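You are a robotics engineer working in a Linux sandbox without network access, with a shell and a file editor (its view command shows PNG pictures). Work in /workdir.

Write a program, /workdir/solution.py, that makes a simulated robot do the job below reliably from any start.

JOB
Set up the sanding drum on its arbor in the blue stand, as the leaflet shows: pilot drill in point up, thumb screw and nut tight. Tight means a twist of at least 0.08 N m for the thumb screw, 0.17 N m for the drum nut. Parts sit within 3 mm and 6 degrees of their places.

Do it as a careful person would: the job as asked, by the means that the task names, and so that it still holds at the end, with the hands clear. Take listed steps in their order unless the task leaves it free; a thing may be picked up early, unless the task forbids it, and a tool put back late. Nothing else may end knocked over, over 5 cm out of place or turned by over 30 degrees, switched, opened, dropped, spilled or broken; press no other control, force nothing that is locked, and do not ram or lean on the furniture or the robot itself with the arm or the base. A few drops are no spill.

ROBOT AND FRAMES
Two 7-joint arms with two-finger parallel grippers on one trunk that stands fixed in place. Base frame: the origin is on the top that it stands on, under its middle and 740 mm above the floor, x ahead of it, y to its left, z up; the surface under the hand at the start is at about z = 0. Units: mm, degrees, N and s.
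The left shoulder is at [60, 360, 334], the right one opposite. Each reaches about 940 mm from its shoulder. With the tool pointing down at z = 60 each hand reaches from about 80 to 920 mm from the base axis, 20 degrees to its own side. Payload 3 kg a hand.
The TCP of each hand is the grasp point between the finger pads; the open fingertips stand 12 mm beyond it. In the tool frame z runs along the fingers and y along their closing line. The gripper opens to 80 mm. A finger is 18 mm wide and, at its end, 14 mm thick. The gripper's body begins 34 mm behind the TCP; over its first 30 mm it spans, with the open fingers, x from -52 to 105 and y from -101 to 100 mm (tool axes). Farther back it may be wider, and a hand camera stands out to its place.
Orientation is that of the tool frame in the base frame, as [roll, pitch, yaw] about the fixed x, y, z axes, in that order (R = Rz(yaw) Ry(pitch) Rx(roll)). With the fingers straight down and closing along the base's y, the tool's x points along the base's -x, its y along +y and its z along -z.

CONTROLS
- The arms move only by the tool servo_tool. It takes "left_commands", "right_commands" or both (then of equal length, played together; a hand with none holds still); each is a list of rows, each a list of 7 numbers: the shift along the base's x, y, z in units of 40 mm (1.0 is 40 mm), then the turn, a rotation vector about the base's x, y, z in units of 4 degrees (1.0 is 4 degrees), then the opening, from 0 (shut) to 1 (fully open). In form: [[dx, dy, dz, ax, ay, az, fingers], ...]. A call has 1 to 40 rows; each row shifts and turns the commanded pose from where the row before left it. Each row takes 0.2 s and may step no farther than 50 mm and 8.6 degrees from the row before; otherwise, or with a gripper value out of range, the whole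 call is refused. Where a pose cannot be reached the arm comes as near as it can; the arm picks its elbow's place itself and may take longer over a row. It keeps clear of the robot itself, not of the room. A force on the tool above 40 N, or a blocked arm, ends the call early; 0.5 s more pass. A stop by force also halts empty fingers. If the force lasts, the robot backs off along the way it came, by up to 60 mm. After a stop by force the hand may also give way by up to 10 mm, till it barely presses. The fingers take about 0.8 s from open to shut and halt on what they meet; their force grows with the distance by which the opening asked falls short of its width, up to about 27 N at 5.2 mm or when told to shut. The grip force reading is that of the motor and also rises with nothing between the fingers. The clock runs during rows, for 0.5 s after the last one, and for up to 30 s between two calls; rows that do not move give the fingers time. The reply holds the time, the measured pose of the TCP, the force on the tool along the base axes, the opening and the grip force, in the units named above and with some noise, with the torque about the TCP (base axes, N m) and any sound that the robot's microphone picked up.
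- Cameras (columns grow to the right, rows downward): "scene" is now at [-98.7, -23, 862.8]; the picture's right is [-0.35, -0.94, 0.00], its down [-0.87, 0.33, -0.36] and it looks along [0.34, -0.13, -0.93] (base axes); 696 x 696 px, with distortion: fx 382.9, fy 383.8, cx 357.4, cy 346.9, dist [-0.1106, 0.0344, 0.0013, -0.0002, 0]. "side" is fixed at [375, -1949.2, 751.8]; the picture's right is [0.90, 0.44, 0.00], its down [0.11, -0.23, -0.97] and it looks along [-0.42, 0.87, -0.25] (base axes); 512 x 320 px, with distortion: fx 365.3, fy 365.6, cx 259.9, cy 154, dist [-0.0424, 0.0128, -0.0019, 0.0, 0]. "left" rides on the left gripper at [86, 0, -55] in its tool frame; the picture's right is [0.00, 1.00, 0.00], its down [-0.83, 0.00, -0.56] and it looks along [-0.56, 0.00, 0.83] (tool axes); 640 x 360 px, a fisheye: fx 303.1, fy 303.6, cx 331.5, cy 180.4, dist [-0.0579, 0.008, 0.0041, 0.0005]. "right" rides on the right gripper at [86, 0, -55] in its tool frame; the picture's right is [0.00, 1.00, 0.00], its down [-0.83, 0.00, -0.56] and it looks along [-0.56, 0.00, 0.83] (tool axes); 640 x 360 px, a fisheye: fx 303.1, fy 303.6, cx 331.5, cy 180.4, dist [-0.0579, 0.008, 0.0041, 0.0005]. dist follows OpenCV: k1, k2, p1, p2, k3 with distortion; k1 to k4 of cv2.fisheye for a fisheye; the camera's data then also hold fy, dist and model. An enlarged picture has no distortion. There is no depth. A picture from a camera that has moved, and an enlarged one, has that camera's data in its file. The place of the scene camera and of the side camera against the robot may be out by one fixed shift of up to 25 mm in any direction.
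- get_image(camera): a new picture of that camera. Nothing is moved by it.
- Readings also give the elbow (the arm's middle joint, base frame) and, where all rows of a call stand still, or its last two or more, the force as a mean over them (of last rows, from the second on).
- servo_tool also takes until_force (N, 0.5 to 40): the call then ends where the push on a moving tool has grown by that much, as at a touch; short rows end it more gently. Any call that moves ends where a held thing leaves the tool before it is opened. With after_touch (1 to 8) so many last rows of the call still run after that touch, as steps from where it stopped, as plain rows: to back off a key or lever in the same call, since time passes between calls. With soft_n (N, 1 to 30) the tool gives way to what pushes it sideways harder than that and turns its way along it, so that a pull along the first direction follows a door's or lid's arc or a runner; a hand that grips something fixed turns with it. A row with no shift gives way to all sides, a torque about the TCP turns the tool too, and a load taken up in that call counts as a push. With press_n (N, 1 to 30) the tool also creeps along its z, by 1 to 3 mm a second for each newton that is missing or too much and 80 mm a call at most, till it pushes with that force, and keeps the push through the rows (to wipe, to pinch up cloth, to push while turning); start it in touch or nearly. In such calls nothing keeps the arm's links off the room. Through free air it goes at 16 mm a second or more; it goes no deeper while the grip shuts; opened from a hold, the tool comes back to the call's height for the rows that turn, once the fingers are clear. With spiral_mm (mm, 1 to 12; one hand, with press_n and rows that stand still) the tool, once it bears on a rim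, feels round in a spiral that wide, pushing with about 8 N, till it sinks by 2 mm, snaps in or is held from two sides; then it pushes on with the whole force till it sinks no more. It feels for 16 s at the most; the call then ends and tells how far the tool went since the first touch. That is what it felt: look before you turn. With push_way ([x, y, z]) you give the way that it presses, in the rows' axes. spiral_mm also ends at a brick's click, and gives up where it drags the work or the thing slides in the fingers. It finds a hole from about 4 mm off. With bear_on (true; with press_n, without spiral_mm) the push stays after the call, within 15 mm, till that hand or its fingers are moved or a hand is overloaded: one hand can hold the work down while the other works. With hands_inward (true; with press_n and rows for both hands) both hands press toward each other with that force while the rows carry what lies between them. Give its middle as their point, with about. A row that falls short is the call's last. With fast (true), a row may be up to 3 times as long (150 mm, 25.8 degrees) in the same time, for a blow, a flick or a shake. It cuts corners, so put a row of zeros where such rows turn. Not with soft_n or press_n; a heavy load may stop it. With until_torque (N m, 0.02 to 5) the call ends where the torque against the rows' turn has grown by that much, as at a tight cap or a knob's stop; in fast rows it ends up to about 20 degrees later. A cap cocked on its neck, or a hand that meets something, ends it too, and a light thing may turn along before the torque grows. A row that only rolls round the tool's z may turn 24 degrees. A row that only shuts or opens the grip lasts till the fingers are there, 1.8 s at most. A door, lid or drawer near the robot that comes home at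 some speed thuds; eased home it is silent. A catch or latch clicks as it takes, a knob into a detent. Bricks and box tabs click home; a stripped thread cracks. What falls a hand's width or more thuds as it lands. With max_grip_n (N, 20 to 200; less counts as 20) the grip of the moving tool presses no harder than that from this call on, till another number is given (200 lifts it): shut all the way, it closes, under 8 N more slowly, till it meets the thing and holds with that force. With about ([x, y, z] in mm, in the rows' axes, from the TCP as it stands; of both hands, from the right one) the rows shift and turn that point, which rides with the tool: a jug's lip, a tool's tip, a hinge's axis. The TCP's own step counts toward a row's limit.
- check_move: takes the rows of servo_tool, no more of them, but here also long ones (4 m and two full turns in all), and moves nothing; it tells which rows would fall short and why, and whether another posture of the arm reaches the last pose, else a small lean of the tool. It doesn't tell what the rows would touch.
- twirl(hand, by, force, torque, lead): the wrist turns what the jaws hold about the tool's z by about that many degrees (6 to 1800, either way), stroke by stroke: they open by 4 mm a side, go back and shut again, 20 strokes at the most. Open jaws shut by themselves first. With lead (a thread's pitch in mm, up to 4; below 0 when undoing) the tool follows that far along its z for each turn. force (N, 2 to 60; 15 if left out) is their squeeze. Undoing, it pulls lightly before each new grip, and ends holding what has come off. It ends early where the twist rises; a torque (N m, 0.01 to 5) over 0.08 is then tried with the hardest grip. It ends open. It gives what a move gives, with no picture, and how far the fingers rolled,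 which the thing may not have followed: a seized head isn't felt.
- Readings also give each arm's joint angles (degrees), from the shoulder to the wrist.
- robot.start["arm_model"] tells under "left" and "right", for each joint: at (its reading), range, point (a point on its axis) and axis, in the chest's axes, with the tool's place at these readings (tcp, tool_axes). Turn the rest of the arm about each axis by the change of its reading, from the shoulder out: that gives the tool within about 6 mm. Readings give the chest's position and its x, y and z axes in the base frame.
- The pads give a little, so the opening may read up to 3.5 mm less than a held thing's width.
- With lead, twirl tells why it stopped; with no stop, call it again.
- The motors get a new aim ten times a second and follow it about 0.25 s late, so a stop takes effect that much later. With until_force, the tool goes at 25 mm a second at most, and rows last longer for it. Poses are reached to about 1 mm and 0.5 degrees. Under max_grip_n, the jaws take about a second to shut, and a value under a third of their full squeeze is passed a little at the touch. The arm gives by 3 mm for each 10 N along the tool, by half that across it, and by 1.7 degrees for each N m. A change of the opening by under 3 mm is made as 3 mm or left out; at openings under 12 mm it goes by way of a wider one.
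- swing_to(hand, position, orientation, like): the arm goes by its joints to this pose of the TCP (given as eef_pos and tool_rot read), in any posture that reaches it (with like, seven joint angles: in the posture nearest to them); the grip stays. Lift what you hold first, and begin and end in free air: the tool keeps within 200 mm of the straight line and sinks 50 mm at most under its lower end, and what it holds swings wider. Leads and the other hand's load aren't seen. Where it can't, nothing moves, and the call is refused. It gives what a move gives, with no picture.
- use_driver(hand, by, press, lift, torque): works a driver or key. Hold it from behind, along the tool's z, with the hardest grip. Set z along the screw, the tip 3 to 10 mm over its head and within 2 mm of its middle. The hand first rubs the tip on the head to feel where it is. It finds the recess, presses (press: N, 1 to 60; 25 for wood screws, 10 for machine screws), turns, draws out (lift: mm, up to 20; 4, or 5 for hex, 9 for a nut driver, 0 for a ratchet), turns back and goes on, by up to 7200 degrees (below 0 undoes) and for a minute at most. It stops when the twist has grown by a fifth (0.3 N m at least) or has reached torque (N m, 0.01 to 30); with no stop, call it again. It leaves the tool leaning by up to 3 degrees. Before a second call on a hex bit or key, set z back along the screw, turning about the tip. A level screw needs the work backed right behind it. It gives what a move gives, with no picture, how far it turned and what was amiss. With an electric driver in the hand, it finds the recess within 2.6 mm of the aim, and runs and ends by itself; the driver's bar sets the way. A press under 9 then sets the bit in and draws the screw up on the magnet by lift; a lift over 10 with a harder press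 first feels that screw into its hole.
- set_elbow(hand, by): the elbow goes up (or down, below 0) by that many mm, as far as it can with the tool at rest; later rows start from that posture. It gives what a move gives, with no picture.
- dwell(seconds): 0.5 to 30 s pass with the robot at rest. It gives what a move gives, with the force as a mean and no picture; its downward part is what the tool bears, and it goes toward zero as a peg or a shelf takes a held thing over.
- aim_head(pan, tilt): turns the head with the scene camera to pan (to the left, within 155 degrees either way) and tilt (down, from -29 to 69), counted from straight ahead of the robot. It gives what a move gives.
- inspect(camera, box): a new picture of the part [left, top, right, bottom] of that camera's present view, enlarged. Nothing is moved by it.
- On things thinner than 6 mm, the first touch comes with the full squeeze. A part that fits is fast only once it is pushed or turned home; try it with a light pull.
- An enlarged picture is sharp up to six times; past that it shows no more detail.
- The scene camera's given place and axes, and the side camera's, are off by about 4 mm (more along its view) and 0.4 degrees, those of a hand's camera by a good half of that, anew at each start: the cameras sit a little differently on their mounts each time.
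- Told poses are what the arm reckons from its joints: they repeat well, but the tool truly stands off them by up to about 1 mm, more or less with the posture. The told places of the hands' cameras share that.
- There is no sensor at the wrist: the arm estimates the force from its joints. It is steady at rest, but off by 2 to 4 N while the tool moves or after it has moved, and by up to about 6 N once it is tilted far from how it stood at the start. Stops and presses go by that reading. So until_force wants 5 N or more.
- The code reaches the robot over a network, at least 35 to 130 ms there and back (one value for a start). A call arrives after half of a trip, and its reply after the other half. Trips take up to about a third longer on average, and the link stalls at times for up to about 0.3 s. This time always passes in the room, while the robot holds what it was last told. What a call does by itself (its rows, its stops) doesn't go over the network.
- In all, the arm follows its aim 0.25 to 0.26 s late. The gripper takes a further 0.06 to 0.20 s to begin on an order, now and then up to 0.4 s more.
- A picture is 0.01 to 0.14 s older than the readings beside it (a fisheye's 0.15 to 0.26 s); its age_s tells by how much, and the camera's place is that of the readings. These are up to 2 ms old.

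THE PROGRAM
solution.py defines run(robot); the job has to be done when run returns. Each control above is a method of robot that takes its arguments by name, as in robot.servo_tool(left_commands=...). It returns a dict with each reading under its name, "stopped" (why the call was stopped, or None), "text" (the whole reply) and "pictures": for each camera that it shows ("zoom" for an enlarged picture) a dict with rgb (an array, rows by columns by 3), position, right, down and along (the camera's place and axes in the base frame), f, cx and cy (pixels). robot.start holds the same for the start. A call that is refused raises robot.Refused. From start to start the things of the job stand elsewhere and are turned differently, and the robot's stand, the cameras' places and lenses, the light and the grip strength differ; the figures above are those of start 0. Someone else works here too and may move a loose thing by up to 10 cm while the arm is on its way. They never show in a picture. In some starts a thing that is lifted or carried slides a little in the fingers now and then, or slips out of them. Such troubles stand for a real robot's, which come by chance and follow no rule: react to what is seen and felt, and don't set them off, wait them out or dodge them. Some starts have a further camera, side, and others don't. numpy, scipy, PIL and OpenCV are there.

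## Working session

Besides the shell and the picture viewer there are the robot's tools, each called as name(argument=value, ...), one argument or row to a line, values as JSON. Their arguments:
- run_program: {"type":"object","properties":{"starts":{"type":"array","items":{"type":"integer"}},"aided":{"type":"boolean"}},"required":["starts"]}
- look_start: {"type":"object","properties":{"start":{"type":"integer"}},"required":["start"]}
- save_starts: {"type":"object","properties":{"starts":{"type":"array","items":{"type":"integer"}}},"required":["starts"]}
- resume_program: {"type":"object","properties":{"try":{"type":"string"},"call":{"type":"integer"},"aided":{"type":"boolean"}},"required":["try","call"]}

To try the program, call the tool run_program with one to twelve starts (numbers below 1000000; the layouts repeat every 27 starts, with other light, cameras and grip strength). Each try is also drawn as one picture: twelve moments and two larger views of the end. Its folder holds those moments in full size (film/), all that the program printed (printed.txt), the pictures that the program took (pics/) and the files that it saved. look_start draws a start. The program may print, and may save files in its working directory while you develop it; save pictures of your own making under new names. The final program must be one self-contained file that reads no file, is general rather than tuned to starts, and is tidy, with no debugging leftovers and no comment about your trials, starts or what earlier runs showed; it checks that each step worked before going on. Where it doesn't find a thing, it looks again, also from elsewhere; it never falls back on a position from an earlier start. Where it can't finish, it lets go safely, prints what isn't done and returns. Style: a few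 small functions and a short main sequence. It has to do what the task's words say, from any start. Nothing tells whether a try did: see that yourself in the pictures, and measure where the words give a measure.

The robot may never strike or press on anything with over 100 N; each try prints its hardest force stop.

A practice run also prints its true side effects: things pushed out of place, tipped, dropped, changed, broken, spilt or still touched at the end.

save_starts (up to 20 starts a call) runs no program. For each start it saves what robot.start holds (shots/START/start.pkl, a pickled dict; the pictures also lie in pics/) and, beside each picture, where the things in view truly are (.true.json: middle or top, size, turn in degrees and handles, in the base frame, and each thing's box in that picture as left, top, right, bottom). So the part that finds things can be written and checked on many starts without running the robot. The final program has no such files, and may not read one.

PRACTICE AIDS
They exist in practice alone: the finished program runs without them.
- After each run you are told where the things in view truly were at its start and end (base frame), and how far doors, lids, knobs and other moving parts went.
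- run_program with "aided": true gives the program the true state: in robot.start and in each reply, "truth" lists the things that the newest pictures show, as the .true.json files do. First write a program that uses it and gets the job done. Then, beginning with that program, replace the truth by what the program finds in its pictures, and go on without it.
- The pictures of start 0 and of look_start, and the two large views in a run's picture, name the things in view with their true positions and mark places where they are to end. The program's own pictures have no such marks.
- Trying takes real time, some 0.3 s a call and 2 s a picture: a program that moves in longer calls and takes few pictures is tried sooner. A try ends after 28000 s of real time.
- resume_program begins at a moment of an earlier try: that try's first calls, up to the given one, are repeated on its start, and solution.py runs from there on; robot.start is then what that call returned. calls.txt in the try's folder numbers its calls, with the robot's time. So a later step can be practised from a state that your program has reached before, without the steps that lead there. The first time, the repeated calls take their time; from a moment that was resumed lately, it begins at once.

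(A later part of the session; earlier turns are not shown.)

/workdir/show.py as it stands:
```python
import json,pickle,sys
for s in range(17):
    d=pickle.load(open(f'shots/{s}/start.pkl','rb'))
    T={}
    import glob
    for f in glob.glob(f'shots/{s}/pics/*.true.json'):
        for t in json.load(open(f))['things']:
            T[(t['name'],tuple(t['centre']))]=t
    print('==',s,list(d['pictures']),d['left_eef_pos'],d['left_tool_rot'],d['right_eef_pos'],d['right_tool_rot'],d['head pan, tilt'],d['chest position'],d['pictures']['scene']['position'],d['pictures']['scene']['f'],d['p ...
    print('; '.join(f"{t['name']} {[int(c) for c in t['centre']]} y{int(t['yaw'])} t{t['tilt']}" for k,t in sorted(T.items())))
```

```bash
cd /workdir; sed -i "s/d\['head pan, tilt'\]/d.get('head pan, tilt')/" show.py; python3 show.py
```

```text
== 0 ['scene', 'right', 'left', 'side'] [626.8, 5.9, 298.9] [-179.9, 0.1, 180.0] [489.7, -484.8, 363.4] [180.0, 0.0, 179.8] [-20.5, 68.8] [0.1, -0.2, 333.8] [-98.7 -23.  862.8] 382.9 (696, 696, 3) 303.1 (360, 640, 3)
brass washer [159, 123, 2] y-140 t0; drum nut [411, -397, 6] y86 t0; leaflet [595, -138, 133] y-94 t0; pilot drill [305, 60, 59] y90 t0; rubber ring [267, -367, 6] y-67 t0; rubber ring [296, -218, 6] y103 t0; rubber ring [440, -320, 6] y-71 t0; sanding arbor [303, -89, 55] y-177 t0; sanding sleeve [197, -221, 18] y-137 t0; spur plate [442, 290, 14] y-90 t0; thumb screw [305, 10, 34] y90 t0; wide washer [394, 79, 2] y88 t0
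== 1 ['scene', 'right', 'left', 'side'] [550.4, 185.6, 348.3] [-180.0, 0.0, 179.9] [525.2, -284.7, 369.1] [-180.0, 0.1, 179.9] None [0.0, 0.0, 334.1] [  188.2 -1130.5  1408.4] 401.1 (696, 696, 3) 303.1 (360, 640, 3)
brass washer [322, 44, 2] y156 t0; drum nut [396, -111, 6] y156 t0; inner plate [305, 340, 14] y-90 t0; leaflet [586, -78, 133] y-91 t0; pilot drill [255, 110, 59] y90 t0; rubber ring [181, -17, 6] y174 t0; rubber ring [186, -200, 6] y-121 t0; rubber ring [435, -35, 6] y171 t0; sanding arbor [444, 91, 55] y80 t0; sanding sleeve [423, -224, 18] y160 t0; spur plate [392, 340, 14] y-90 t0; thumb screw [255, 60, 34] y90 t0; wide washer [380, 202, 9] y95 t20
== 2 ['scene', 'right', 'left', 'side'] [555.4, 70.9, 321.5] [180.0, 0.0, -180.0] [446.2, -265.3, 321.5] [-180.0, 0.0, -179.9] None [-0.0, -0.1, 334.1] [  -10.5 -1756.2  1447.9] 439.9 (696, 696, 3) 303.1 (360, 640, 3)
brass washer [449, -197, 2] y118 t0; drum nut [433, -291, 6] y-2 t0; inner plate [355, 290, 14] y-90 t0; leaflet [616, -42, 133] y-89 t0; pilot drill [305, 60, 59] y90 t0; rubber ring [156, -154, 6] y82 t0; rubber ring [292, -241, 6] y-49 t0; rubber ring [440, -94, 6] y6 t0; sanding arbor [275, -83, 55] y160 t0; sanding sleeve [255, -146, 18] y-97 t0; spur plate [442, 290, 14] y-90 t0; thumb screw [305, 10, 34] y90 t0; wide washer [396, 136, 2] y81 t0
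== 3 ['scene', 'right', 'left', 'side'] [527.7, -42.4, 351.3] [-179.9, 0.0, -180.0] [437.2, -464.0, 361.1] [-180.0, 0.1, -179.9] None [0.1, -0.1, 334.1] [ -207.7 -1654.9  1387.6] 342.7 (696, 696, 3) 303.1 (360, 640, 3)
brass washer [398, -41, 2] y73 t0; drum nut [295, -546, 6] y2 t0; inner plate [280, 90, 14] y-90 t0; inner plate [355, 90, 14] y-90 t0; leaflet [624, -456, 133] y-95 t0; lock collar [465, 217, 6] y90 t0; pilot drill [305, -140, 59] y90 t0; rubber ring [95, -528, 6] y-144 t0; rubber ring [214, -298, 6] y-104 t0; rubber ring [422, -465, 6] y-88 t0; sanding arbor [303, -436, 55] y99 t0; sanding sleeve [455, -605, 18] y-102 t0; spur plate [442, 90, 14] y-90 t0; thumb screw [305, -190, 34] y90 t0; wide washer [545, -146, 2] y60 t0
== 4 ['scene', 'right', 'left', 'side'] [645.5, 177.1, 350.0] [180.0, 0.0, 180.0] [572.0, -388.0, 361.0] [180.0, 0.1, 180.0] [-11.5, 60.5] [-0.1, -0.0, 334.1] [-82.6 -15.7 873.1] 310.5 (696, 696, 3) 303.1 (360, 640, 3)
brass washer [301, -41, 13] y-76 t11; drum nut [385, -79, 6] y100 t0; leaflet [531, -102, 133] y-89 t0; pilot drill [255, 110, 59] y90 t0; rubber ring [115, -177, 6] y72 t0; rubber ring [226, -194, 6] y-153 t0; rubber ring [370, -307, 6] y147 t0; sanding arbor [158, 140, 55] y63 t0; sanding sleeve [376, -212, 18] y-102 t0; thumb screw [255, 60, 34] y90 t0; wide washer [324, 99, 2] y89 t0
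== 5 ['scene', 'right', 'left', 'side'] [541.6, 143.5, 313.5] [180.0, 0.0, -180.0] [427.6, -361.4, 290.6] [-179.9, 0.0, 180.0] None [0.1, 0.2, 334.2] [ 551.2  -31.5 1527.8] 347.2 (696, 696, 3) 303.1 (360, 640, 3)
brass washer [398, -241, 2] y-85 t0; drum nut [344, -267, 6] y-74 t0; inner plate [280, 290, 14] y-90 t0; inner plate [355, 290, 14] y-90 t0; leaflet [639, -135, 133] y-90 t0; lock collar [465, 417, 6] y90 t0; pilot drill [305, 60, 59] y90 t0; rubber ring [333, -344, 6] y-149 t0; rubber ring [401, -378, 6] y25 t0; rubber ring [480, -93, 6] y-51 t0; sanding arbor [148, 57, 55] y-18 t0; sanding sleeve [490, -186, 18] y-8 t0; spur plate [442, 290, 14] y-90 t0; thumb screw [305, 10, 34] y90 t0; wide washer [432, 137, 14] y97 t0
== 6 ['scene', 'right', 'left', 'side'] [553.6, -83.2, 322.9] [180.0, 0.0, 180.0] [335.7, -462.1, 294.8] [180.0, 0.0, 180.0] None [-0.1, -0.1, 334.0] [ -736.3 -2117.5  1404.2] 406.8 (696, 696, 3) 303.1 (360, 640, 3)
brass washer [462, -257, 2] y-25 t0; drum nut [426, -511, 6] y-46 t0; inner plate [280, 90, 14] y-90 t0; inner plate [355, 90, 14] y-90 t0; leaflet [626, -338, 133] y-92 t0; lock collar [465, 217, 6] y90 t0; pilot drill [305, -140, 59] y90 t0; rubber ring [80, -507, 6] y99 t0; rubber ring [249, -467, 6] y114 t0; rubber ring [385, -434, 6] y17 t0; sanding arbor [324, -356, 63] y166 t0; sanding sleeve [233, -287, 18] y82 t0; spur plate [442, 90, 14] y-90 t0; thumb screw [305, -190, 34] y90 t0; wide washer [368, -65, 2] y89 t0
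== 7 ['scene', 'right', 'left', 'side'] [485.1, -21.1, 310.4] [-179.8, 0.1, -179.9] [415.7, -493.4, 308.0] [-180.0, 0.0, -180.0] None [-0.0, 0.1, 334.0] [  407.7 -1424.5   609.5] 380.0 (696, 696, 3) 303.1 (360, 640, 3)
brass washer [137, 65, 2] y157 t0; drum nut [318, -361, 6] y174 t0; leaflet [540, -178, 133] y-90 t0; pilot drill [205, 10, 59] y90 t0; rubber ring [197, -346, 6] y131 t0; rubber ring [269, -359, 6] y-89 t0; rubber ring [287, -266, 6] y-37 t0; sanding arbor [331, -81, 55] y160 t0; sanding sleeve [389, -437, 18] y27 t0; spur plate [342, 240, 14] y-90 t0; thumb screw [205, -40, 34] y90 t0; wide washer [301, 96, 8] y82 t16
== 8 ['scene', 'right', 'left', 'side'] [517.4, 213.9, 339.3] [-180.0, 0.0, -179.9] [610.4, -279.5, 366.5] [-180.0, 0.0, 180.0] None [0.0, -0.1, 334.1] [  -42.  -1792.7  1449.2] 408.1 (696, 696, 3) 303.1 (360, 640, 3)
brass washer [408, -261, 10] y-75 t31; drum nut [464, -88, 6] y15 t0; inner plate [280, 340, 14] y-90 t0; inner plate [355, 340, 14] y-90 t0; leaflet [640, -106, 133] y-92 t0; lock collar [465, 467, 6] y90 t0; pilot drill [305, 110, 59] y90 t0; rubber ring [183, -83, 6] y-107 t0; rubber ring [333, -197, 6] y-164 t0; rubber ring [419, -241, 6] y-155 t0; sanding arbor [624, 168, 55] y149 t0; sanding sleeve [404, -354, 18] y84 t0; spur plate [442, 340, 14] y-90 t0; thumb screw [305, 60, 34] y90 t0; wide washer [499, 157, 2] y71 t0
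== 9 ['scene', 'right', 'left', 'side'] [542.0, 139.2, 308.1] [180.0, 0.0, 180.0] [506.2, -389.7, 380.8] [180.0, 0.0, -179.9] None [0.0, 0.0, 334.2] [ 445.9 1034.4 1020.3] 433.3 (696, 696, 3) 303.1 (360, 640, 3)
brass washer [367, 239, 2] y158 t0; drum nut [213, -103, 6] y-61 t0; inner plate [305, 340, 14] y-90 t0; leaflet [570, -139, 133] y-92 t0; pilot drill [255, 110, 59] y90 t0; rubber ring [224, -38, 6] y-124 t0; rubber ring [253, -170, 6] y77 t0; rubber ring [388, -292, 6] y-116 t0; sanding arbor [410, -42, 55] y-28 t0; sanding sleeve [254, -319, 18] y-95 t0; spur plate [392, 340, 14] y-90 t0; thumb screw [255, 60, 34] y90 t0; wide washer [478, 144, 2] y71 t0
== 10 ['scene', 'right', 'left', 'side'] [583.7, 201.8, 325.7] [-180.0, 0.0, -180.0] [471.9, -283.9, 330.9] [-180.0, -0.1, 180.0] [-9.8, 64.7] [-0.2, 0.1, 333.8] [-88.7 -12.2 867.6] 365.6 (696, 696, 3) 303.1 (360, 640, 3)
brass washer [329, 0, 2] y115 t0; drum nut [157, -90, 6] y21 t0; leaflet [539, 575, 133] y-90 t0; leaflet [542, -16, 133] y-91 t0; pilot drill [205, 110, 59] y90 t0; rubber ring [67, -89, 6] y33 t0; rubber ring [347, -88, 6] y-13 t0; rubber ring [348, -206, 6] y-48 t0; sanding arbor [118, 80, 55] y-55 t0; sanding sleeve [63, -178, 18] y-176 t0; spur plate [342, 340, 14] y-90 t0; thumb screw [205, 60, 34] y90 t0; wide washer [354, 131, 12] y94 t27
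== 11 ['scene', 'right', 'left', 'side'] [554.7, -74.5, 290.5] [-180.0, 0.0, 180.0] [440.6, -507.2, 329.6] [-180.0, 0.0, -179.9] None [-0.1, 0.0, 334.0] [  233.5 -1328.1  1469.5] 426.4 (696, 696, 3) 303.1 (360, 640, 3)
brass washer [408, -466, 14] y40 t0; drum nut [305, -489, 6] y-69 t0; inner plate [305, 40, 14] y-90 t0; leaflet [582, -421, 133] y-88 t0; leaflet [589, 275, 133] y-90 t0; lock collar [415, 167, 6] y90 t0; lock collar [415, 225, 6] y90 t0; pilot drill [255, -190, 59] y90 t0; rubber ring [227, -535, 6] y-143 t0; rubber ring [344, -551, 6] y159 t0; rubber ring [397, -460, 6] y-18 t0; sanding arbor [169, -107, 55] y148 t0; sanding sleeve [174, -627, 18] y73 t0; spur plate [392, 40, 14] y-90 t0; thumb screw [255, -240, 34] y90 t0; wide washer [334, -173, 2] y113 t0
== 12 ['scene', 'right', 'left', 'side'] [611.7, 145.2, 309.6] [180.0, 0.0, 180.0] [497.2, -249.5, 303.7] [179.9, 0.0, 179.6] [-11.2, 66.0] [-0.2, -0.1, 334.0] [-91.2 -13.5 866. ] 329.4 (696, 696, 3) 303.1 (360, 640, 3)
brass washer [373, -276, 2] y92 t0; drum nut [442, -50, 6] y-51 t0; leaflet [589, -85, 133] y-90 t0; pilot drill [255, 110, 59] y90 t0; rubber ring [242, -298, 6] y78 t0; rubber ring [324, 16, 6] y-154 t0; rubber ring [423, -186, 6] y-43 t0; sanding arbor [166, -10, 55] y50 t0; sanding sleeve [198, -84, 18] y11 t0; spur plate [392, 340, 14] y-90 t0; thumb screw [255, 60, 34] y90 t0; wide washer [385, 121, 14] y83 t0
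== 13 ['scene', 'right', 'left', 'side'] [484.8, -12.8, 328.7] [180.0, 0.0, -180.0] [399.1, -537.4, 358.0] [-180.0, 0.0, -179.9] None [0.0, -0.1, 334.1] [ -590.8 -2071.8  1522.5] 408.5 (696, 696, 3) 303.1 (360, 640, 3)
brass washer [459, -411, 2] y93 t0; drum nut [465, -355, 6] y76 t0; inner plate [280, 90, 14] y-90 t0; inner plate [355, 90, 14] y-90 t0; leaflet [607, -434, 133] y-87 t0; lock collar [465, 217, 6] y90 t0; lock collar [465, 275, 6] y90 t0; pilot drill [305, -140, 59] y90 t0; rubber ring [168, -626, 6] y126 t0; rubber ring [249, -266, 6] y-16 t0; rubber ring [405, -545, 6] y34 t0; sanding arbor [404, -356, 55] y-171 t0; sanding sleeve [313, -452, 18] y128 t0; spur plate [442, 90, 14] y-90 t0; thumb screw [305, -190, 34] y90 t0; wide washer [539, -104, 2] y55 t0
== 14 ['scene', 'right', 'left', 'side'] [541.3, 143.5, 289.0] [-180.0, 0.0, -180.0] [518.0, -289.1, 283.8] [-180.0, 0.0, -180.0] None [-0.0, 0.1, 334.1] [  373.9 -1176.5  1170.3] 417.6 (696, 696, 3) 303.1 (360, 640, 3)
brass washer [340, -147, 6] y81 t16; drum nut [178, -220, 6] y134 t0; inner plate [305, 340, 14] y-90 t0; leaflet [549, -148, 133] y-80 t0; lock collar [415, 467, 6] y90 t0; pilot drill [255, 110, 59] y90 t0; rubber ring [172, -294, 6] y-23 t0; rubber ring [250, -232, 6] y26 t0; rubber ring [308, -303, 6] y-135 t0; sanding arbor [154, 114, 55] y-36 t0; sanding sleeve [153, -72, 18] y130 t0; spur plate [392, 340, 14] y-90 t0; thumb screw [255, 60, 34] y90 t0; wide washer [466, 123, 2] y87 t0
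== 15 ['scene', 'right', 'left', 'side'] [628.3, 28.2, 309.5] [-180.0, 0.0, 180.0] [386.3, -411.3, 381.4] [-180.0, 0.0, -180.0] None [0.0, -0.1, 333.8] [ -554.8 -1470.2  1504.5] 344.1 (696, 696, 3) 303.1 (360, 640, 3)
brass washer [397, -277, 2] y-59 t0; drum nut [313, -57, 6] y110 t0; leaflet [643, -164, 133] y-88 t0; pilot drill [305, 60, 59] y90 t0; rubber ring [283, -331, 6] y-159 t0; rubber ring [427, -400, 6] y105 t0; rubber ring [503, 58, 6] y172 t0; sanding arbor [440, -114, 55] y4 t0; sanding sleeve [264, -252, 18] y-153 t0; spur plate [442, 290, 14] y-90 t0; thumb screw [305, 10, 34] y90 t0; wide washer [433, 110, 14] y86 t0
== 16 ['scene', 'right', 'left', 'side'] [634.1, 236.6, 294.2] [180.0, 0.0, -180.0] [498.6, -216.4, 326.8] [179.9, 0.2, 179.8] None [0.1, 0.0, 333.9] [ -289.8 -1435.3  1409.2] 348.9 (696, 696, 3) 303.1 (360, 640, 3)
brass washer [501, 31, 2] y-144 t0; drum nut [247, -92, 6] y-143 t0; inner plate [355, 340, 14] y-90 t0; leaflet [639, -85, 133] y-90 t0; leaflet [639, 575, 133] y-90 t0; lock collar [465, 467, 6] y90 t0; lock collar [465, 525, 6] y90 t0; pilot drill [305, 110, 59] y90 t0; rubber ring [226, 21, 6] y54 t0; rubber ring [373, 44, 6] y-103 t0; rubber ring [412, -183, 6] y-82 t0; sanding arbor [268, 199, 55] y16 t0; sanding sleeve [464, -338, 18] y50 t0; spur plate [442, 340, 14] y-90 t0; thumb screw [305, 60, 34] y90 t0; wide washer [423, 194, 10] y112 t23
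```

```bash
cd /workdir; mkdir -p v; cat > mont.py <<'EOF'
import sys,cv2,numpy as np
def mont(files,out,cols=3,w=None,labels=None):
    ims=[cv2.imread(f) if isinstance(f,str) else f for f in files]
    if w: ims=[cv2.resize(i,(w,int(i.shape[0]*w/i.shape[1])),interpolation=cv2.INTER_AREA) for i in ims]
    H=max(i.shape[0] for i in ims);W=max(i.shape[1] for i in ims)
    rows=(len(ims)+cols-1)//cols
    M=np.zeros((rows*H,cols*W,3),np.uint8)
    for k,i in enumerate(ims):
        i=i.copy()
        l=labels[k] if labels else (files[k].split('/')[-1] if isinstance(files[k],str) else str(k))
        cv2.putText(i,l,(3,14),cv2.FONT_HERSHEY_SIMPLEX,0.45,(0,255,255),1)
        M[k//cols*H:k//cols*H+i.shape[0],k%cols*W:k%cols*W+i.shape[1]]=i
    cv2.imwrite(out,M)
if __name__=='__main__':
    mont(sys.argv[4:],sys.argv[1],int(sys.argv[2]),int(sys.argv[3]) or None)
EOF
python3 -c "
from mont import mont
mont([f'shots/{s}/pics/000_scene.png' for s in range(1,13)],'v/a.png',4,480,[str(s) for s in range(1,13)])
"
```

```text
(no output)
```

View /workdir/v/a.png

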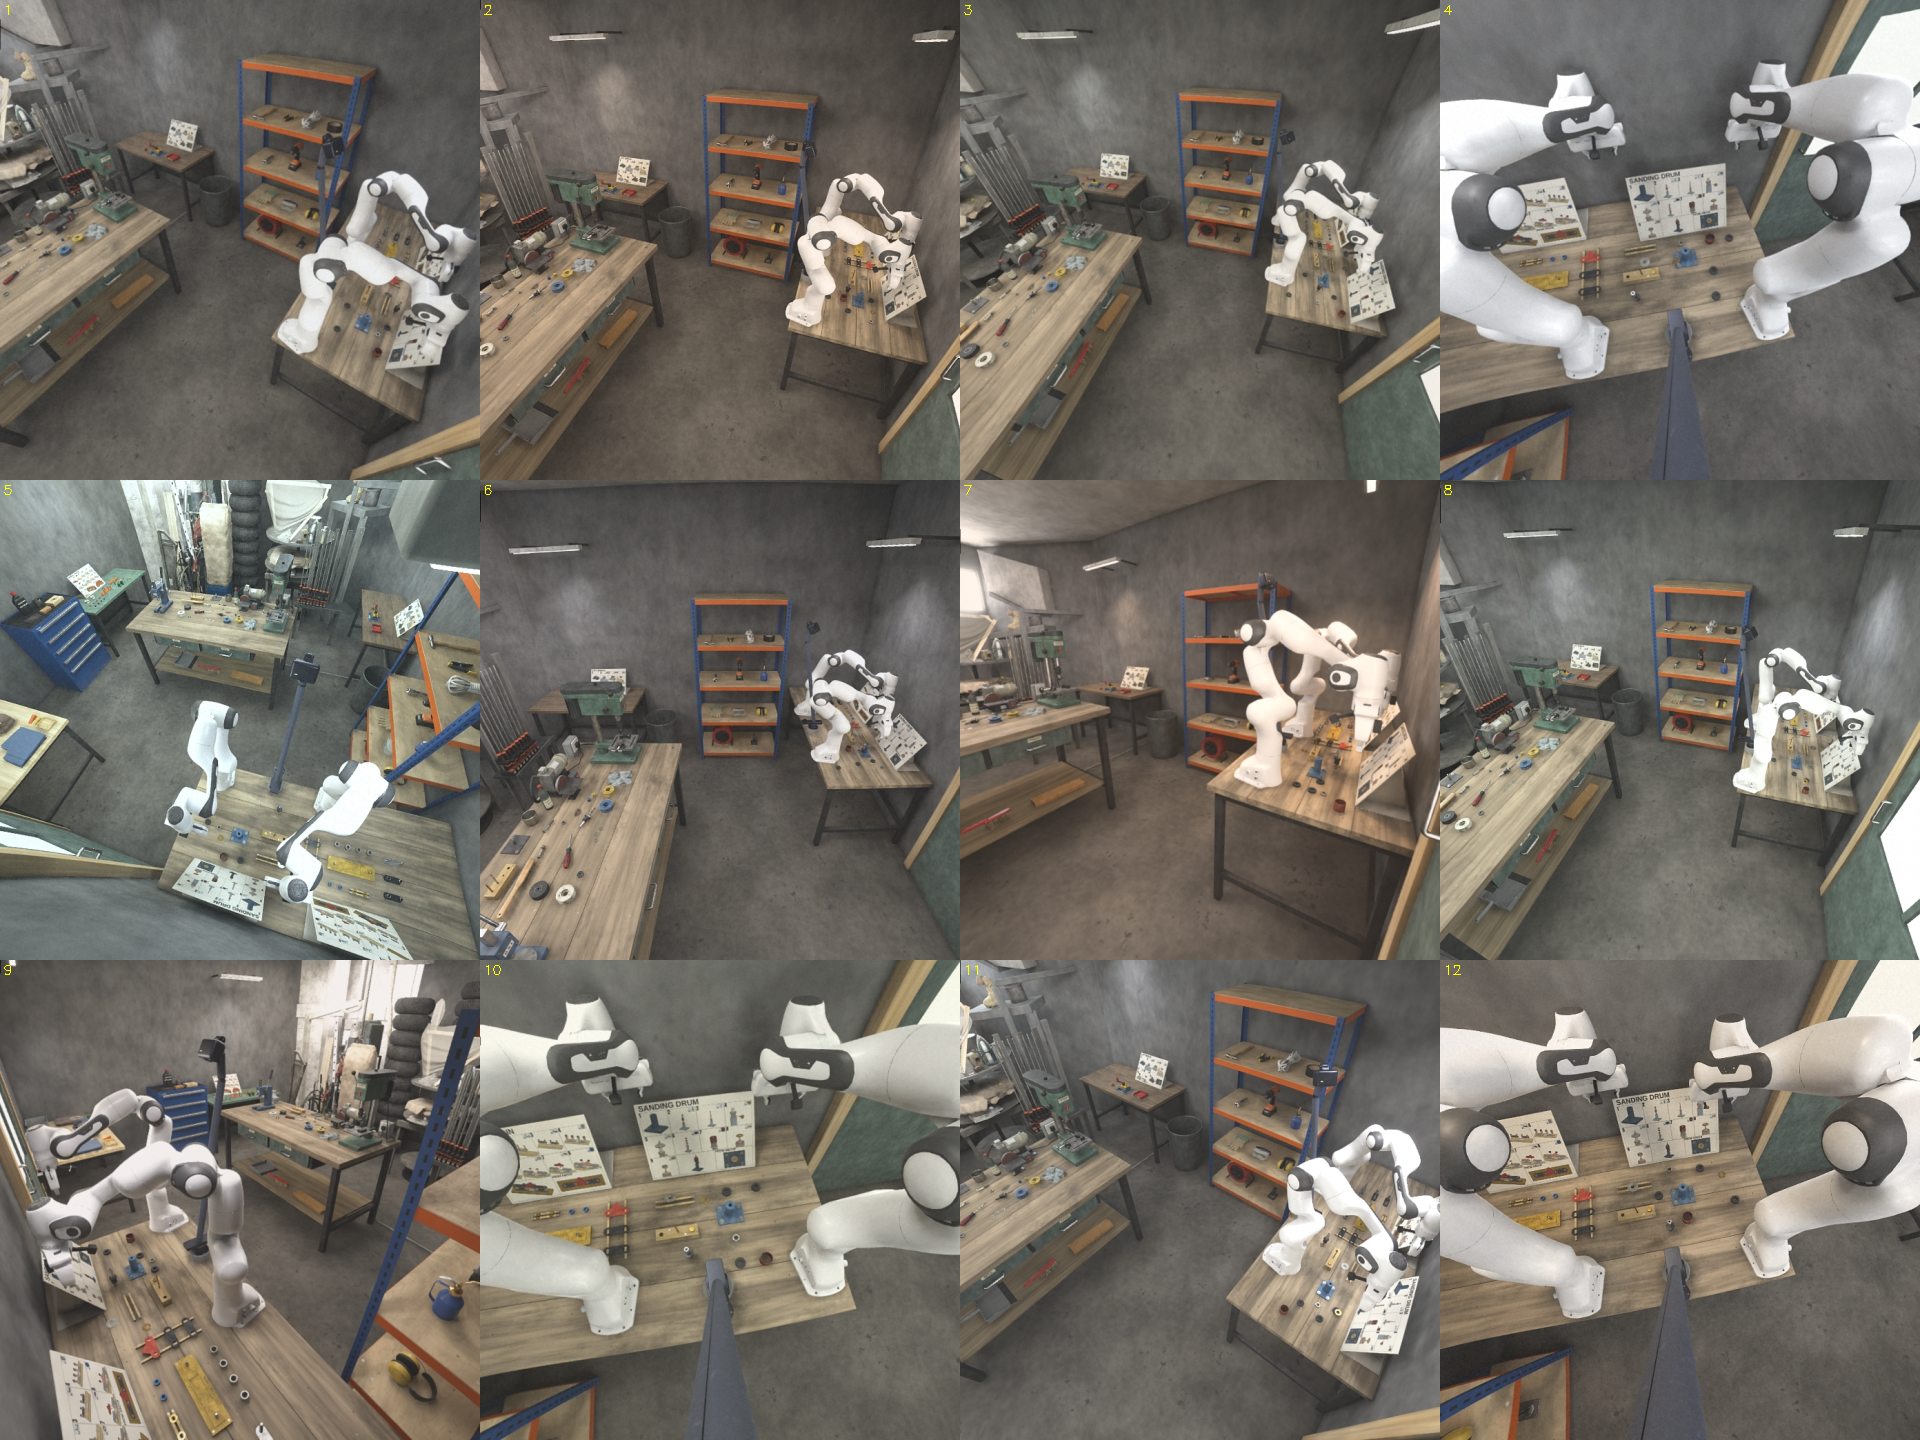

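```bash
cd /workdir; python3 -c "import torch" ; python3 -c "import sklearn"; python3 -c "import matplotlib"; python3 -c "import mujoco"; pip list 2>/dev/null
cat > solution.py <<'EOF'
import numpy as np, time, os
from scipy.spatial.transform import Rotation as Ro
def pose(r,h): return np.array(r[h+'_eef_pos']), Ro.from_euler('xyz',r[h+'_tool_rot'],degrees=True).as_matrix()
def down(yaw,pitch=0):
    return Ro.from_euler('z',yaw,degrees=True).as_matrix()@np.diag([-1.,1,-1])@Ro.from_euler('y',pitch,degrees=True).as_matrix()
S={}
def go(robot,h,p,R,g=1):
    p0,R0=pose(S['r'],h)
    d=np.array(p)-p0; w=Ro.from_matrix(R@R0.T).as_rotvec(degrees=True)
    n=int(max(np.linalg.norm(d)/40,np.linalg.norm(w)/8))+1
    t=time.time()
    r=robot.servo_tool(**{h+'_commands':[list(d/n/40)+list(w/n/4)+[g]]*n+[[0]*6+[g]]*2})
    S['r']=r
    print('go',h,p,n,'real',round(time.time()-t,2),r['stopped'],list(r['pictures']),r[h+'_eef_pos'],r[h+'_tool_rot'],r[h+'_joint angles'],r['t'])
    return r
def proj(c,P):
    d=np.array(P)-c['position']; x,y,z=d@c['right'],d@c['down'],d@c['along']
    th=np.arctan2(np.hypot(x,y),z); k=c['dist']; rd=th*(1+k[0]*th**2+k[1]*th**4+k[2]*th**6+k[3]*th**8)
    return c['cx']+c['f']*rd*x/np.hypot(x,y), c['cy']+c['fy']*rd*y/np.hypot(x,y)
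def zoom(robot,h,P,w):
    c=robot.get_image(camera=h)['pictures'][h]
    u,v=proj(c,P)
    t=time.time()
    r=robot.inspect(camera=h,box=[int(u-w*16/9),int(v-w),int(u+w*16/9),int(v+w)])
    print('zoom',round(time.time()-t,2),r['text'],{k:v for k,v in r['pictures']['zoom'].items() if k!='rgb'}, r['pictures']['zoom']['rgb'].shape)
def run(robot):
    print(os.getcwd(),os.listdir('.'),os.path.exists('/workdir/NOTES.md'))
    S['r']=robot.start
    r=go(robot,'left',[400,250,350],down(0))
    print(r['text'])
    go(robot,'right',[400,-250,330],down(0))
    go(robot,'right',[350,-150,330],down(0,34))
    zoom(robot,'right',[340,-110,60],60)
    go(robot,'right',[330,-110,200],down(0))
    zoom(robot,'right',[340,-110,80],60)
    zoom(robot,'right',[303,-89,80],80)
    go(robot,'right',[250,-110,160],down(0,-30))
    zoom(robot,'right',[303,-89,55],90)
    go(robot,'right',[250,-110,250],down(0))
    go(robot,'right',[330,-200,250],down(90))
    go(robot,'right',[330,-200,160],down(90,-30))
    zoom(robot,'right',[303,-89,55],80)
    zoom(robot,'right',[340,-110,55],80)
    go(robot,'right',[330,-150,250],down(0))
    go(robot,'left',[330,150,230],down(-90,-45))
    zoom(robot,'left',[330,-150,300],100)
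    zoom(robot,'left',[330,-150,255],40)
    go(robot,'right',[330,-150,250],down(90))
    zoom(robot,'left',[330,-150,300],100)
    zoom(robot,'left',[330,-150,255],40)
    go(robot,'right',[330,-150,250],down(90),0)
    zoom(robot,'left',[330,-150,255],40)
EOF
```

```text
Traceback (most recent call last):
  File "<string>", line 1, in <module>
    import torch
ModuleNotFoundError: No module named 'torch'
Traceback (most recent call last):
  File "<string>", line 1, in <module>
    import sklearn
ModuleNotFoundError: No module named 'sklearn'
Traceback (most recent call last):
  File "<string>", line 1, in <module>
    import matplotlib
ModuleNotFoundError: No module named 'matplotlib'
```

run_program(
  starts=[0],
)

```text
start 0: the program crashed; ended at 26 s after 24 calls; force stops 0; side effects: none; picture: runs/004_start0/film.png
truly, at the start (base frame, mm): sanding arbor middle [303.0, -89.0, 55.0], turned -177.0 degrees; pilot drill middle [305.0, 60.0, 59.0], turned 90.0 degrees; wide washer middle [394.0, 79.0, 2.0], turned 88.0 degrees; rubber ring middle [296.0, -218.0, 6.0], turned 103.0 degrees; rubber ring middle [267.0, -367.0, 6.0], turned -67.0 degrees; rubber ring middle [440.0, -320.0, 6.0], turned -71.0 degrees; sanding sleeve middle [197.0, -221.0, 18.0], turned -137.0 degrees; brass washer middle [159.0, 123.0, 2.0], turned -140.0 degrees; thumb screw middle [305.0, 10.0, 34.0], turned 90.0 degrees; drum nut middle [411.0, -397.0, 6.0], turned 86.0 degrees; leaflet middle [595.0, -138.0, 133.0], turned -94.0 degrees; spur plate middle [442.0, 290.0, 14.0], turned -90.0 degrees
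truly, at the end (base frame, mm): sanding arbor middle [303.0, -89.0, 55.0], turned -177.0 degrees; pilot drill middle [305.0, 60.0, 59.0], turned 90.0 degrees; wide washer middle [394.0, 79.0, 2.0], turned 88.0 degrees; rubber ring middle [296.0, -218.0, 6.0], turned 103.0 degrees; rubber ring middle [267.0, -367.0, 6.0], turned -67.0 degrees; rubber ring middle [440.0, -320.0, 6.0], turned -71.0 degrees; sanding sleeve middle [197.0, -221.0, 18.0], turned -137.0 degrees; brass washer middle [159.0, 123.0, 2.0], turned -140.0 degrees; thumb screw middle [305.0, 10.0, 34.0], turned 90.0 degrees; drum nut middle [411.0, -397.0, 6.0], turned 86.0 degrees; inner plate middle [355.0, 290.0, 14.0], turned -90.0 degrees; inner plate middle [280.0, 290.0, 14.0], turned -90.0 degrees; spur plate middle [442.0, 290.0, 14.0], turned -90.0 degrees; leaflet middle [595.0, -138.0, 133.0], turned -94.0 degrees; chain roller middle [250.0, 429.0, 13.0], turned 90.0 degrees; lock collar middle [465.0, 417.0, 6.0], turned 90.0 degrees
e_s': 0.18} (640, 640, 3)
go right [250, -110, 160] 4 real 1.84 None [] [249.8, -109.6, 160.6] [179.6, 30.1, 179.4] [7.5, -56.9, 90.9, 173.7, 71.3, 28.7, 27.3] 11.7
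zoom 1.19 1.56 times; it has an f, cx and cy of its own {'position': array([ 148.1, -108.6,  164.8]), 'right': array([0.0065, 1.    , 0.0056]), 'down': array([ 0.4356, -0.0079,  0.9001]), 'along': array([ 0.9001, -0.0034, -0.4356]), 'f': 472.4, 'cx': 238.6, 'cy': 431.5, 'age_s': 0.18} (640, 640, 3)
go right [250, -110, 250] 4 real 1.47 None [] [250.0, -110.1, 249.7] [-179.8, 0.0, -179.9] [1.6, -56.4, 53.5, 162.5, 46.2, 67.9, 16.7] 13.6
go right [330, -200, 250] 12 real 2.62 None [] [330.4, -200.4, 249.7] [-179.8, 0.0, -89.8] [5.7, -40.5, 27.5, 165.5, 21.8, 53.5, -76.2] 17.0
go right [330, -200, 160] 4 real 2.22 None [] [329.8, -200.0, 159.9] [179.9, 29.9, -89.9] [22.4, -21.9, 3.8, 172.8, 64.4, 31.5, -121.1] 18.8
zoom 1.35 1.93 times; it has an f, cx and cy of its own {'position': array([ 329.7, -301.1,  164.5]), 'right': array([-1.    , -0.0031,  0.0038]), 'down': array([0.0022, 0.4356, 0.9001]), 'along': array([-0.0045,  0.9001, -0.4356]), 'f': 585.5, 'cx': 233.9, 'cy': 340.7, 'age_s': 0.183} (640, 640, 3)
zoom 1.24 1.93 times; it has an f, cx and cy of its own {'position': array([ 329.8, -301.1,  164.5]), 'right': array([-1.    , -0.0032,  0.0038]), 'down': array([0.0021, 0.4357, 0.9001]), 'along': array([-0.0045,  0.9001, -0.4357]), 'f': 586.3, 'cx': 363.3, 'cy': 371.2, 'age_s': 0.173} (640, 640, 3)
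go right [330, -150, 250] 12 real 2.64 None [] [329.5, -149.8, 250.2] [180.0, 0.3, 179.9] [-10.5, -45.2, 50.6, 159.4, 39.3, 59.6, 8.0] 22.6
go left [330, 150, 230] 13 real 4.91 None [] [330.1, 149.4, 230.0] [179.8, 45.0, 89.7] [47.7, -34.7, -22.2, 172.8, 59.7, 31.5, -113.6] 26.2
Traceback (most recent call last):
  File "solution.py", line 46, in run
    zoom(robot,'left',[330,-150,300],100)
    ~~~~^^^^^^^^^^^^^^^^^^^^^^^^^^^^^^^^^
  File "solution.py", line 24, in zoom
    r=robot.inspect(camera=h,box=[int(u-w*16/9),int(v-w),int(u+w*16/9),int(v+w)])
Refused: 405 is not a number from 0 to 360
```

```bash
cd /workdir; head -c 3500 runs/004_start0/printed.txt; ls runs/004_start0/pics | grep png; cat runs/004_start0/calls.txt | cut -c1-150 | head -8
```

```text
/workdir/runs/004_start0 ['.link', 'solution.py', 'printed.txt', 'pics'] True
go left [400, 250, 350] 9 real 2.04 None [] [399.7, 250.0, 349.8] [-179.9, 0.1, 180.0] [19.3, -35.2, -1.2, 149.6, -0.7, 65.6, 18.6] 2.8
t: 2.8
left_eef_pos: [399.7, 250.0, 349.8]
left_tool_rot: [-179.9, 0.1, 180.0]
left_wrist_force: [-0.3, -0.8, 0.5]
left_mean force: [-0.85, -0.08, 0.45]
left_ft_torque: [0.11, 0.05, 0.17]
left_grip_width: 79.9
left_finger_force: 0.0
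left_joint angles: [19.3, -35.2, -1.2, 149.6, -0.7, 65.6, 18.6]
left_elbow: [-48.0, 400.0, 640.0]
right_eef_pos: [489.7, -484.8, 363.3]
right_tool_rot: [180.0, 0.0, 179.9]
right_wrist_force: [-0.9, 0.9, 0.6]
right_mean force: [-0.68, 0.56, 0.62]
right_ft_torque: [-0.02, 0.05, -0.07]
right_grip_width: 79.9
right_finger_force: 0.0
right_joint angles: [-17.0, -18.7, 0.7, 134.0, 0.3, 64.7, -16.3]
right_elbow: [37.9, -352.1, 659.8]
left joints allow a turn about the tool's z of: [280.0, -140.0]
chest position: [0.1, -0.2, 333.8]
chest axes: [[1.0, 0.0001, 0.0], [-0.0001, 1.0, 0.0], [0.0, 0.0, 1.0]]
head pan, tilt: [-20.5, 68.8]
go right [400, -250, 330] 7 real 1.74 None [] [399.6, -250.4, 329.7] [180.0, 0.0, 179.8] [-2.1, -36.1, 18.5, 151.6, 12.1, 63.6, 7.7] 5.2
go right [350, -150, 330] 5 real 2.4 None [] [350.0, -150.3, 330.3] [-179.9, -34.0, -179.9] [1.9, -14.9, 23.8, 132.2, 18.6, 93.7, 19.0] 7.2
zoom 1.15 2.72 times; it has an f, cx and cy of its own {'position': array([ 309.3, -149.9,  423.2]), 'right': array([-0.0042,  1.    , -0.0015]), 'down': array([1.    , 0.0042, 0.0013]), 'along': array([ 0.0013, -0.0015, -1.    ]), 'f': 823.1, 'cx': 210.8, 'cy': 242.9, 'age_s': 0.178} (640, 640, 3)
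go right [330, -110, 200] 5 real 1.48 None [] [330.4, -109.6, 199.7] [179.7, -0.2, -179.8] [6.5, -22.5, 39.7, 159.6, 22.7, 40.3, 26.1] 9.3
zoom 1.19 2.75 times; it has an f, cx and cy of its own {'position': array([ 244.2, -109.7,  254.5]), 'right': array([-0.0037,  1.    ,  0.0057]), 'down': array([ 0.8294, -0.    ,  0.5587]), 'along': array([ 0.5587,  0.0068, -0.8294]), 'f': 834.6, 'cx': 330.0, 'cy': 406.7, 'age_s': 0.201} (640, 640, 3)
zoom 1.26 1.75 times; it has an f, cx and cy of its own {'position': array([ 244.2, -109.7,  254.5]), 'right': array([-0.0037,  1.    ,  0.0057]), 'down': array([ 8.293e-01, -1.000e-04,  5.588e-01]), 'along': array([ 0.5588,  0.0068, -0.8293]), 'f': 530.8, 'cx': 232.8, 'cy': 510.1, 'age_s': 0.18} (640, 640, 3)
go right [250, -110, 160] 4 real 1.84 None [] [249.8, -109.6, 160.6] [179.6, 30.1, 179.4] [7.5, -56.9, 90.9, 173.7, 71.3, 28.7, 27.3] 11.7
zoom 1.19 1.56 times; it has an f, cx and cy of its own {'position': array([ 148.1, -108.6,  164.8]), 'right': array([0.0065, 1.    , 0.0056]), 'down': array([ 0.4356, -0.0079,  0.9001]), 'along': array([ 0.9001, -0.0034, -0.4356]), 'f': 472.4, 'cx': 238.6, 'cy': 431.5, 'age_s': 0.18} (640, 640, 3)
go right [250, -110, 250] 4 real 1.47 None [] [250.0, -110.1, 249.7] [-179.8, 0.0, -179.9] [1.6, -56.4, 53.5, 162.5, 46.2, 67.9, 16.7] 13.6
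go right [330, -200, 250] 12 real 2.62 None [] [330.4, -200.4, 249.7] [-179.8, 0.0, -89.8] [5.7, -40.5, 27.5, 165.5, 21.8, 53.5, -76.2] 17.0
go right [330, -200, 160] 4 real 2.22 None [] [329.8, -200.0, 159.9] [179.9, 29.9, -89.9] [22.4, -21.9, 3.8, 172.8, 64.4, 31.5, -121.1] 18.8
zoom 1.35 1.93 times; it has an f, cx and cy of its own {'position': array([ 329.7, -301.1,  164.5]), 'right': array([-1.    , -0.0031,  0.0038]), 'down': array([0.0022, 0.4356, 0.9001]), 'along': array([-0.0045,  0.9001, -0.435000_left.png
000_right.png
000_scene.png
000_side.png
005_right.png
006_zoom.png
008_right.png
009_zoom.png
010_right.png
011_zoom.png
014_right.png
015_zoom.png
020_right.png
021_zoom.png
022_right.png
023_zoom.png
027_left.png
1 2.8 s servo_tool
2 5.2 s servo_tool
3 7.2 s servo_tool
4 7.2 s get_image
5 7.3 s inspect
6 9.3 s servo_tool
7 9.4 s get_image
8 9.5 s inspect
```

```bash
cd /workdir; P=runs/004_start0/pics; python3 mont.py v/a.png 3 0 $P/006_zoom.png $P/009_zoom.png $P/011_zoom.png $P/015_zoom.png $P/021_zoom.png $P/023_zoom.png; python3 mont.py v/b.png 2 0 $P/005_right.png $P/008_right.png $P/020_right.png $P/027_left.png
```

```text
(no output)
```

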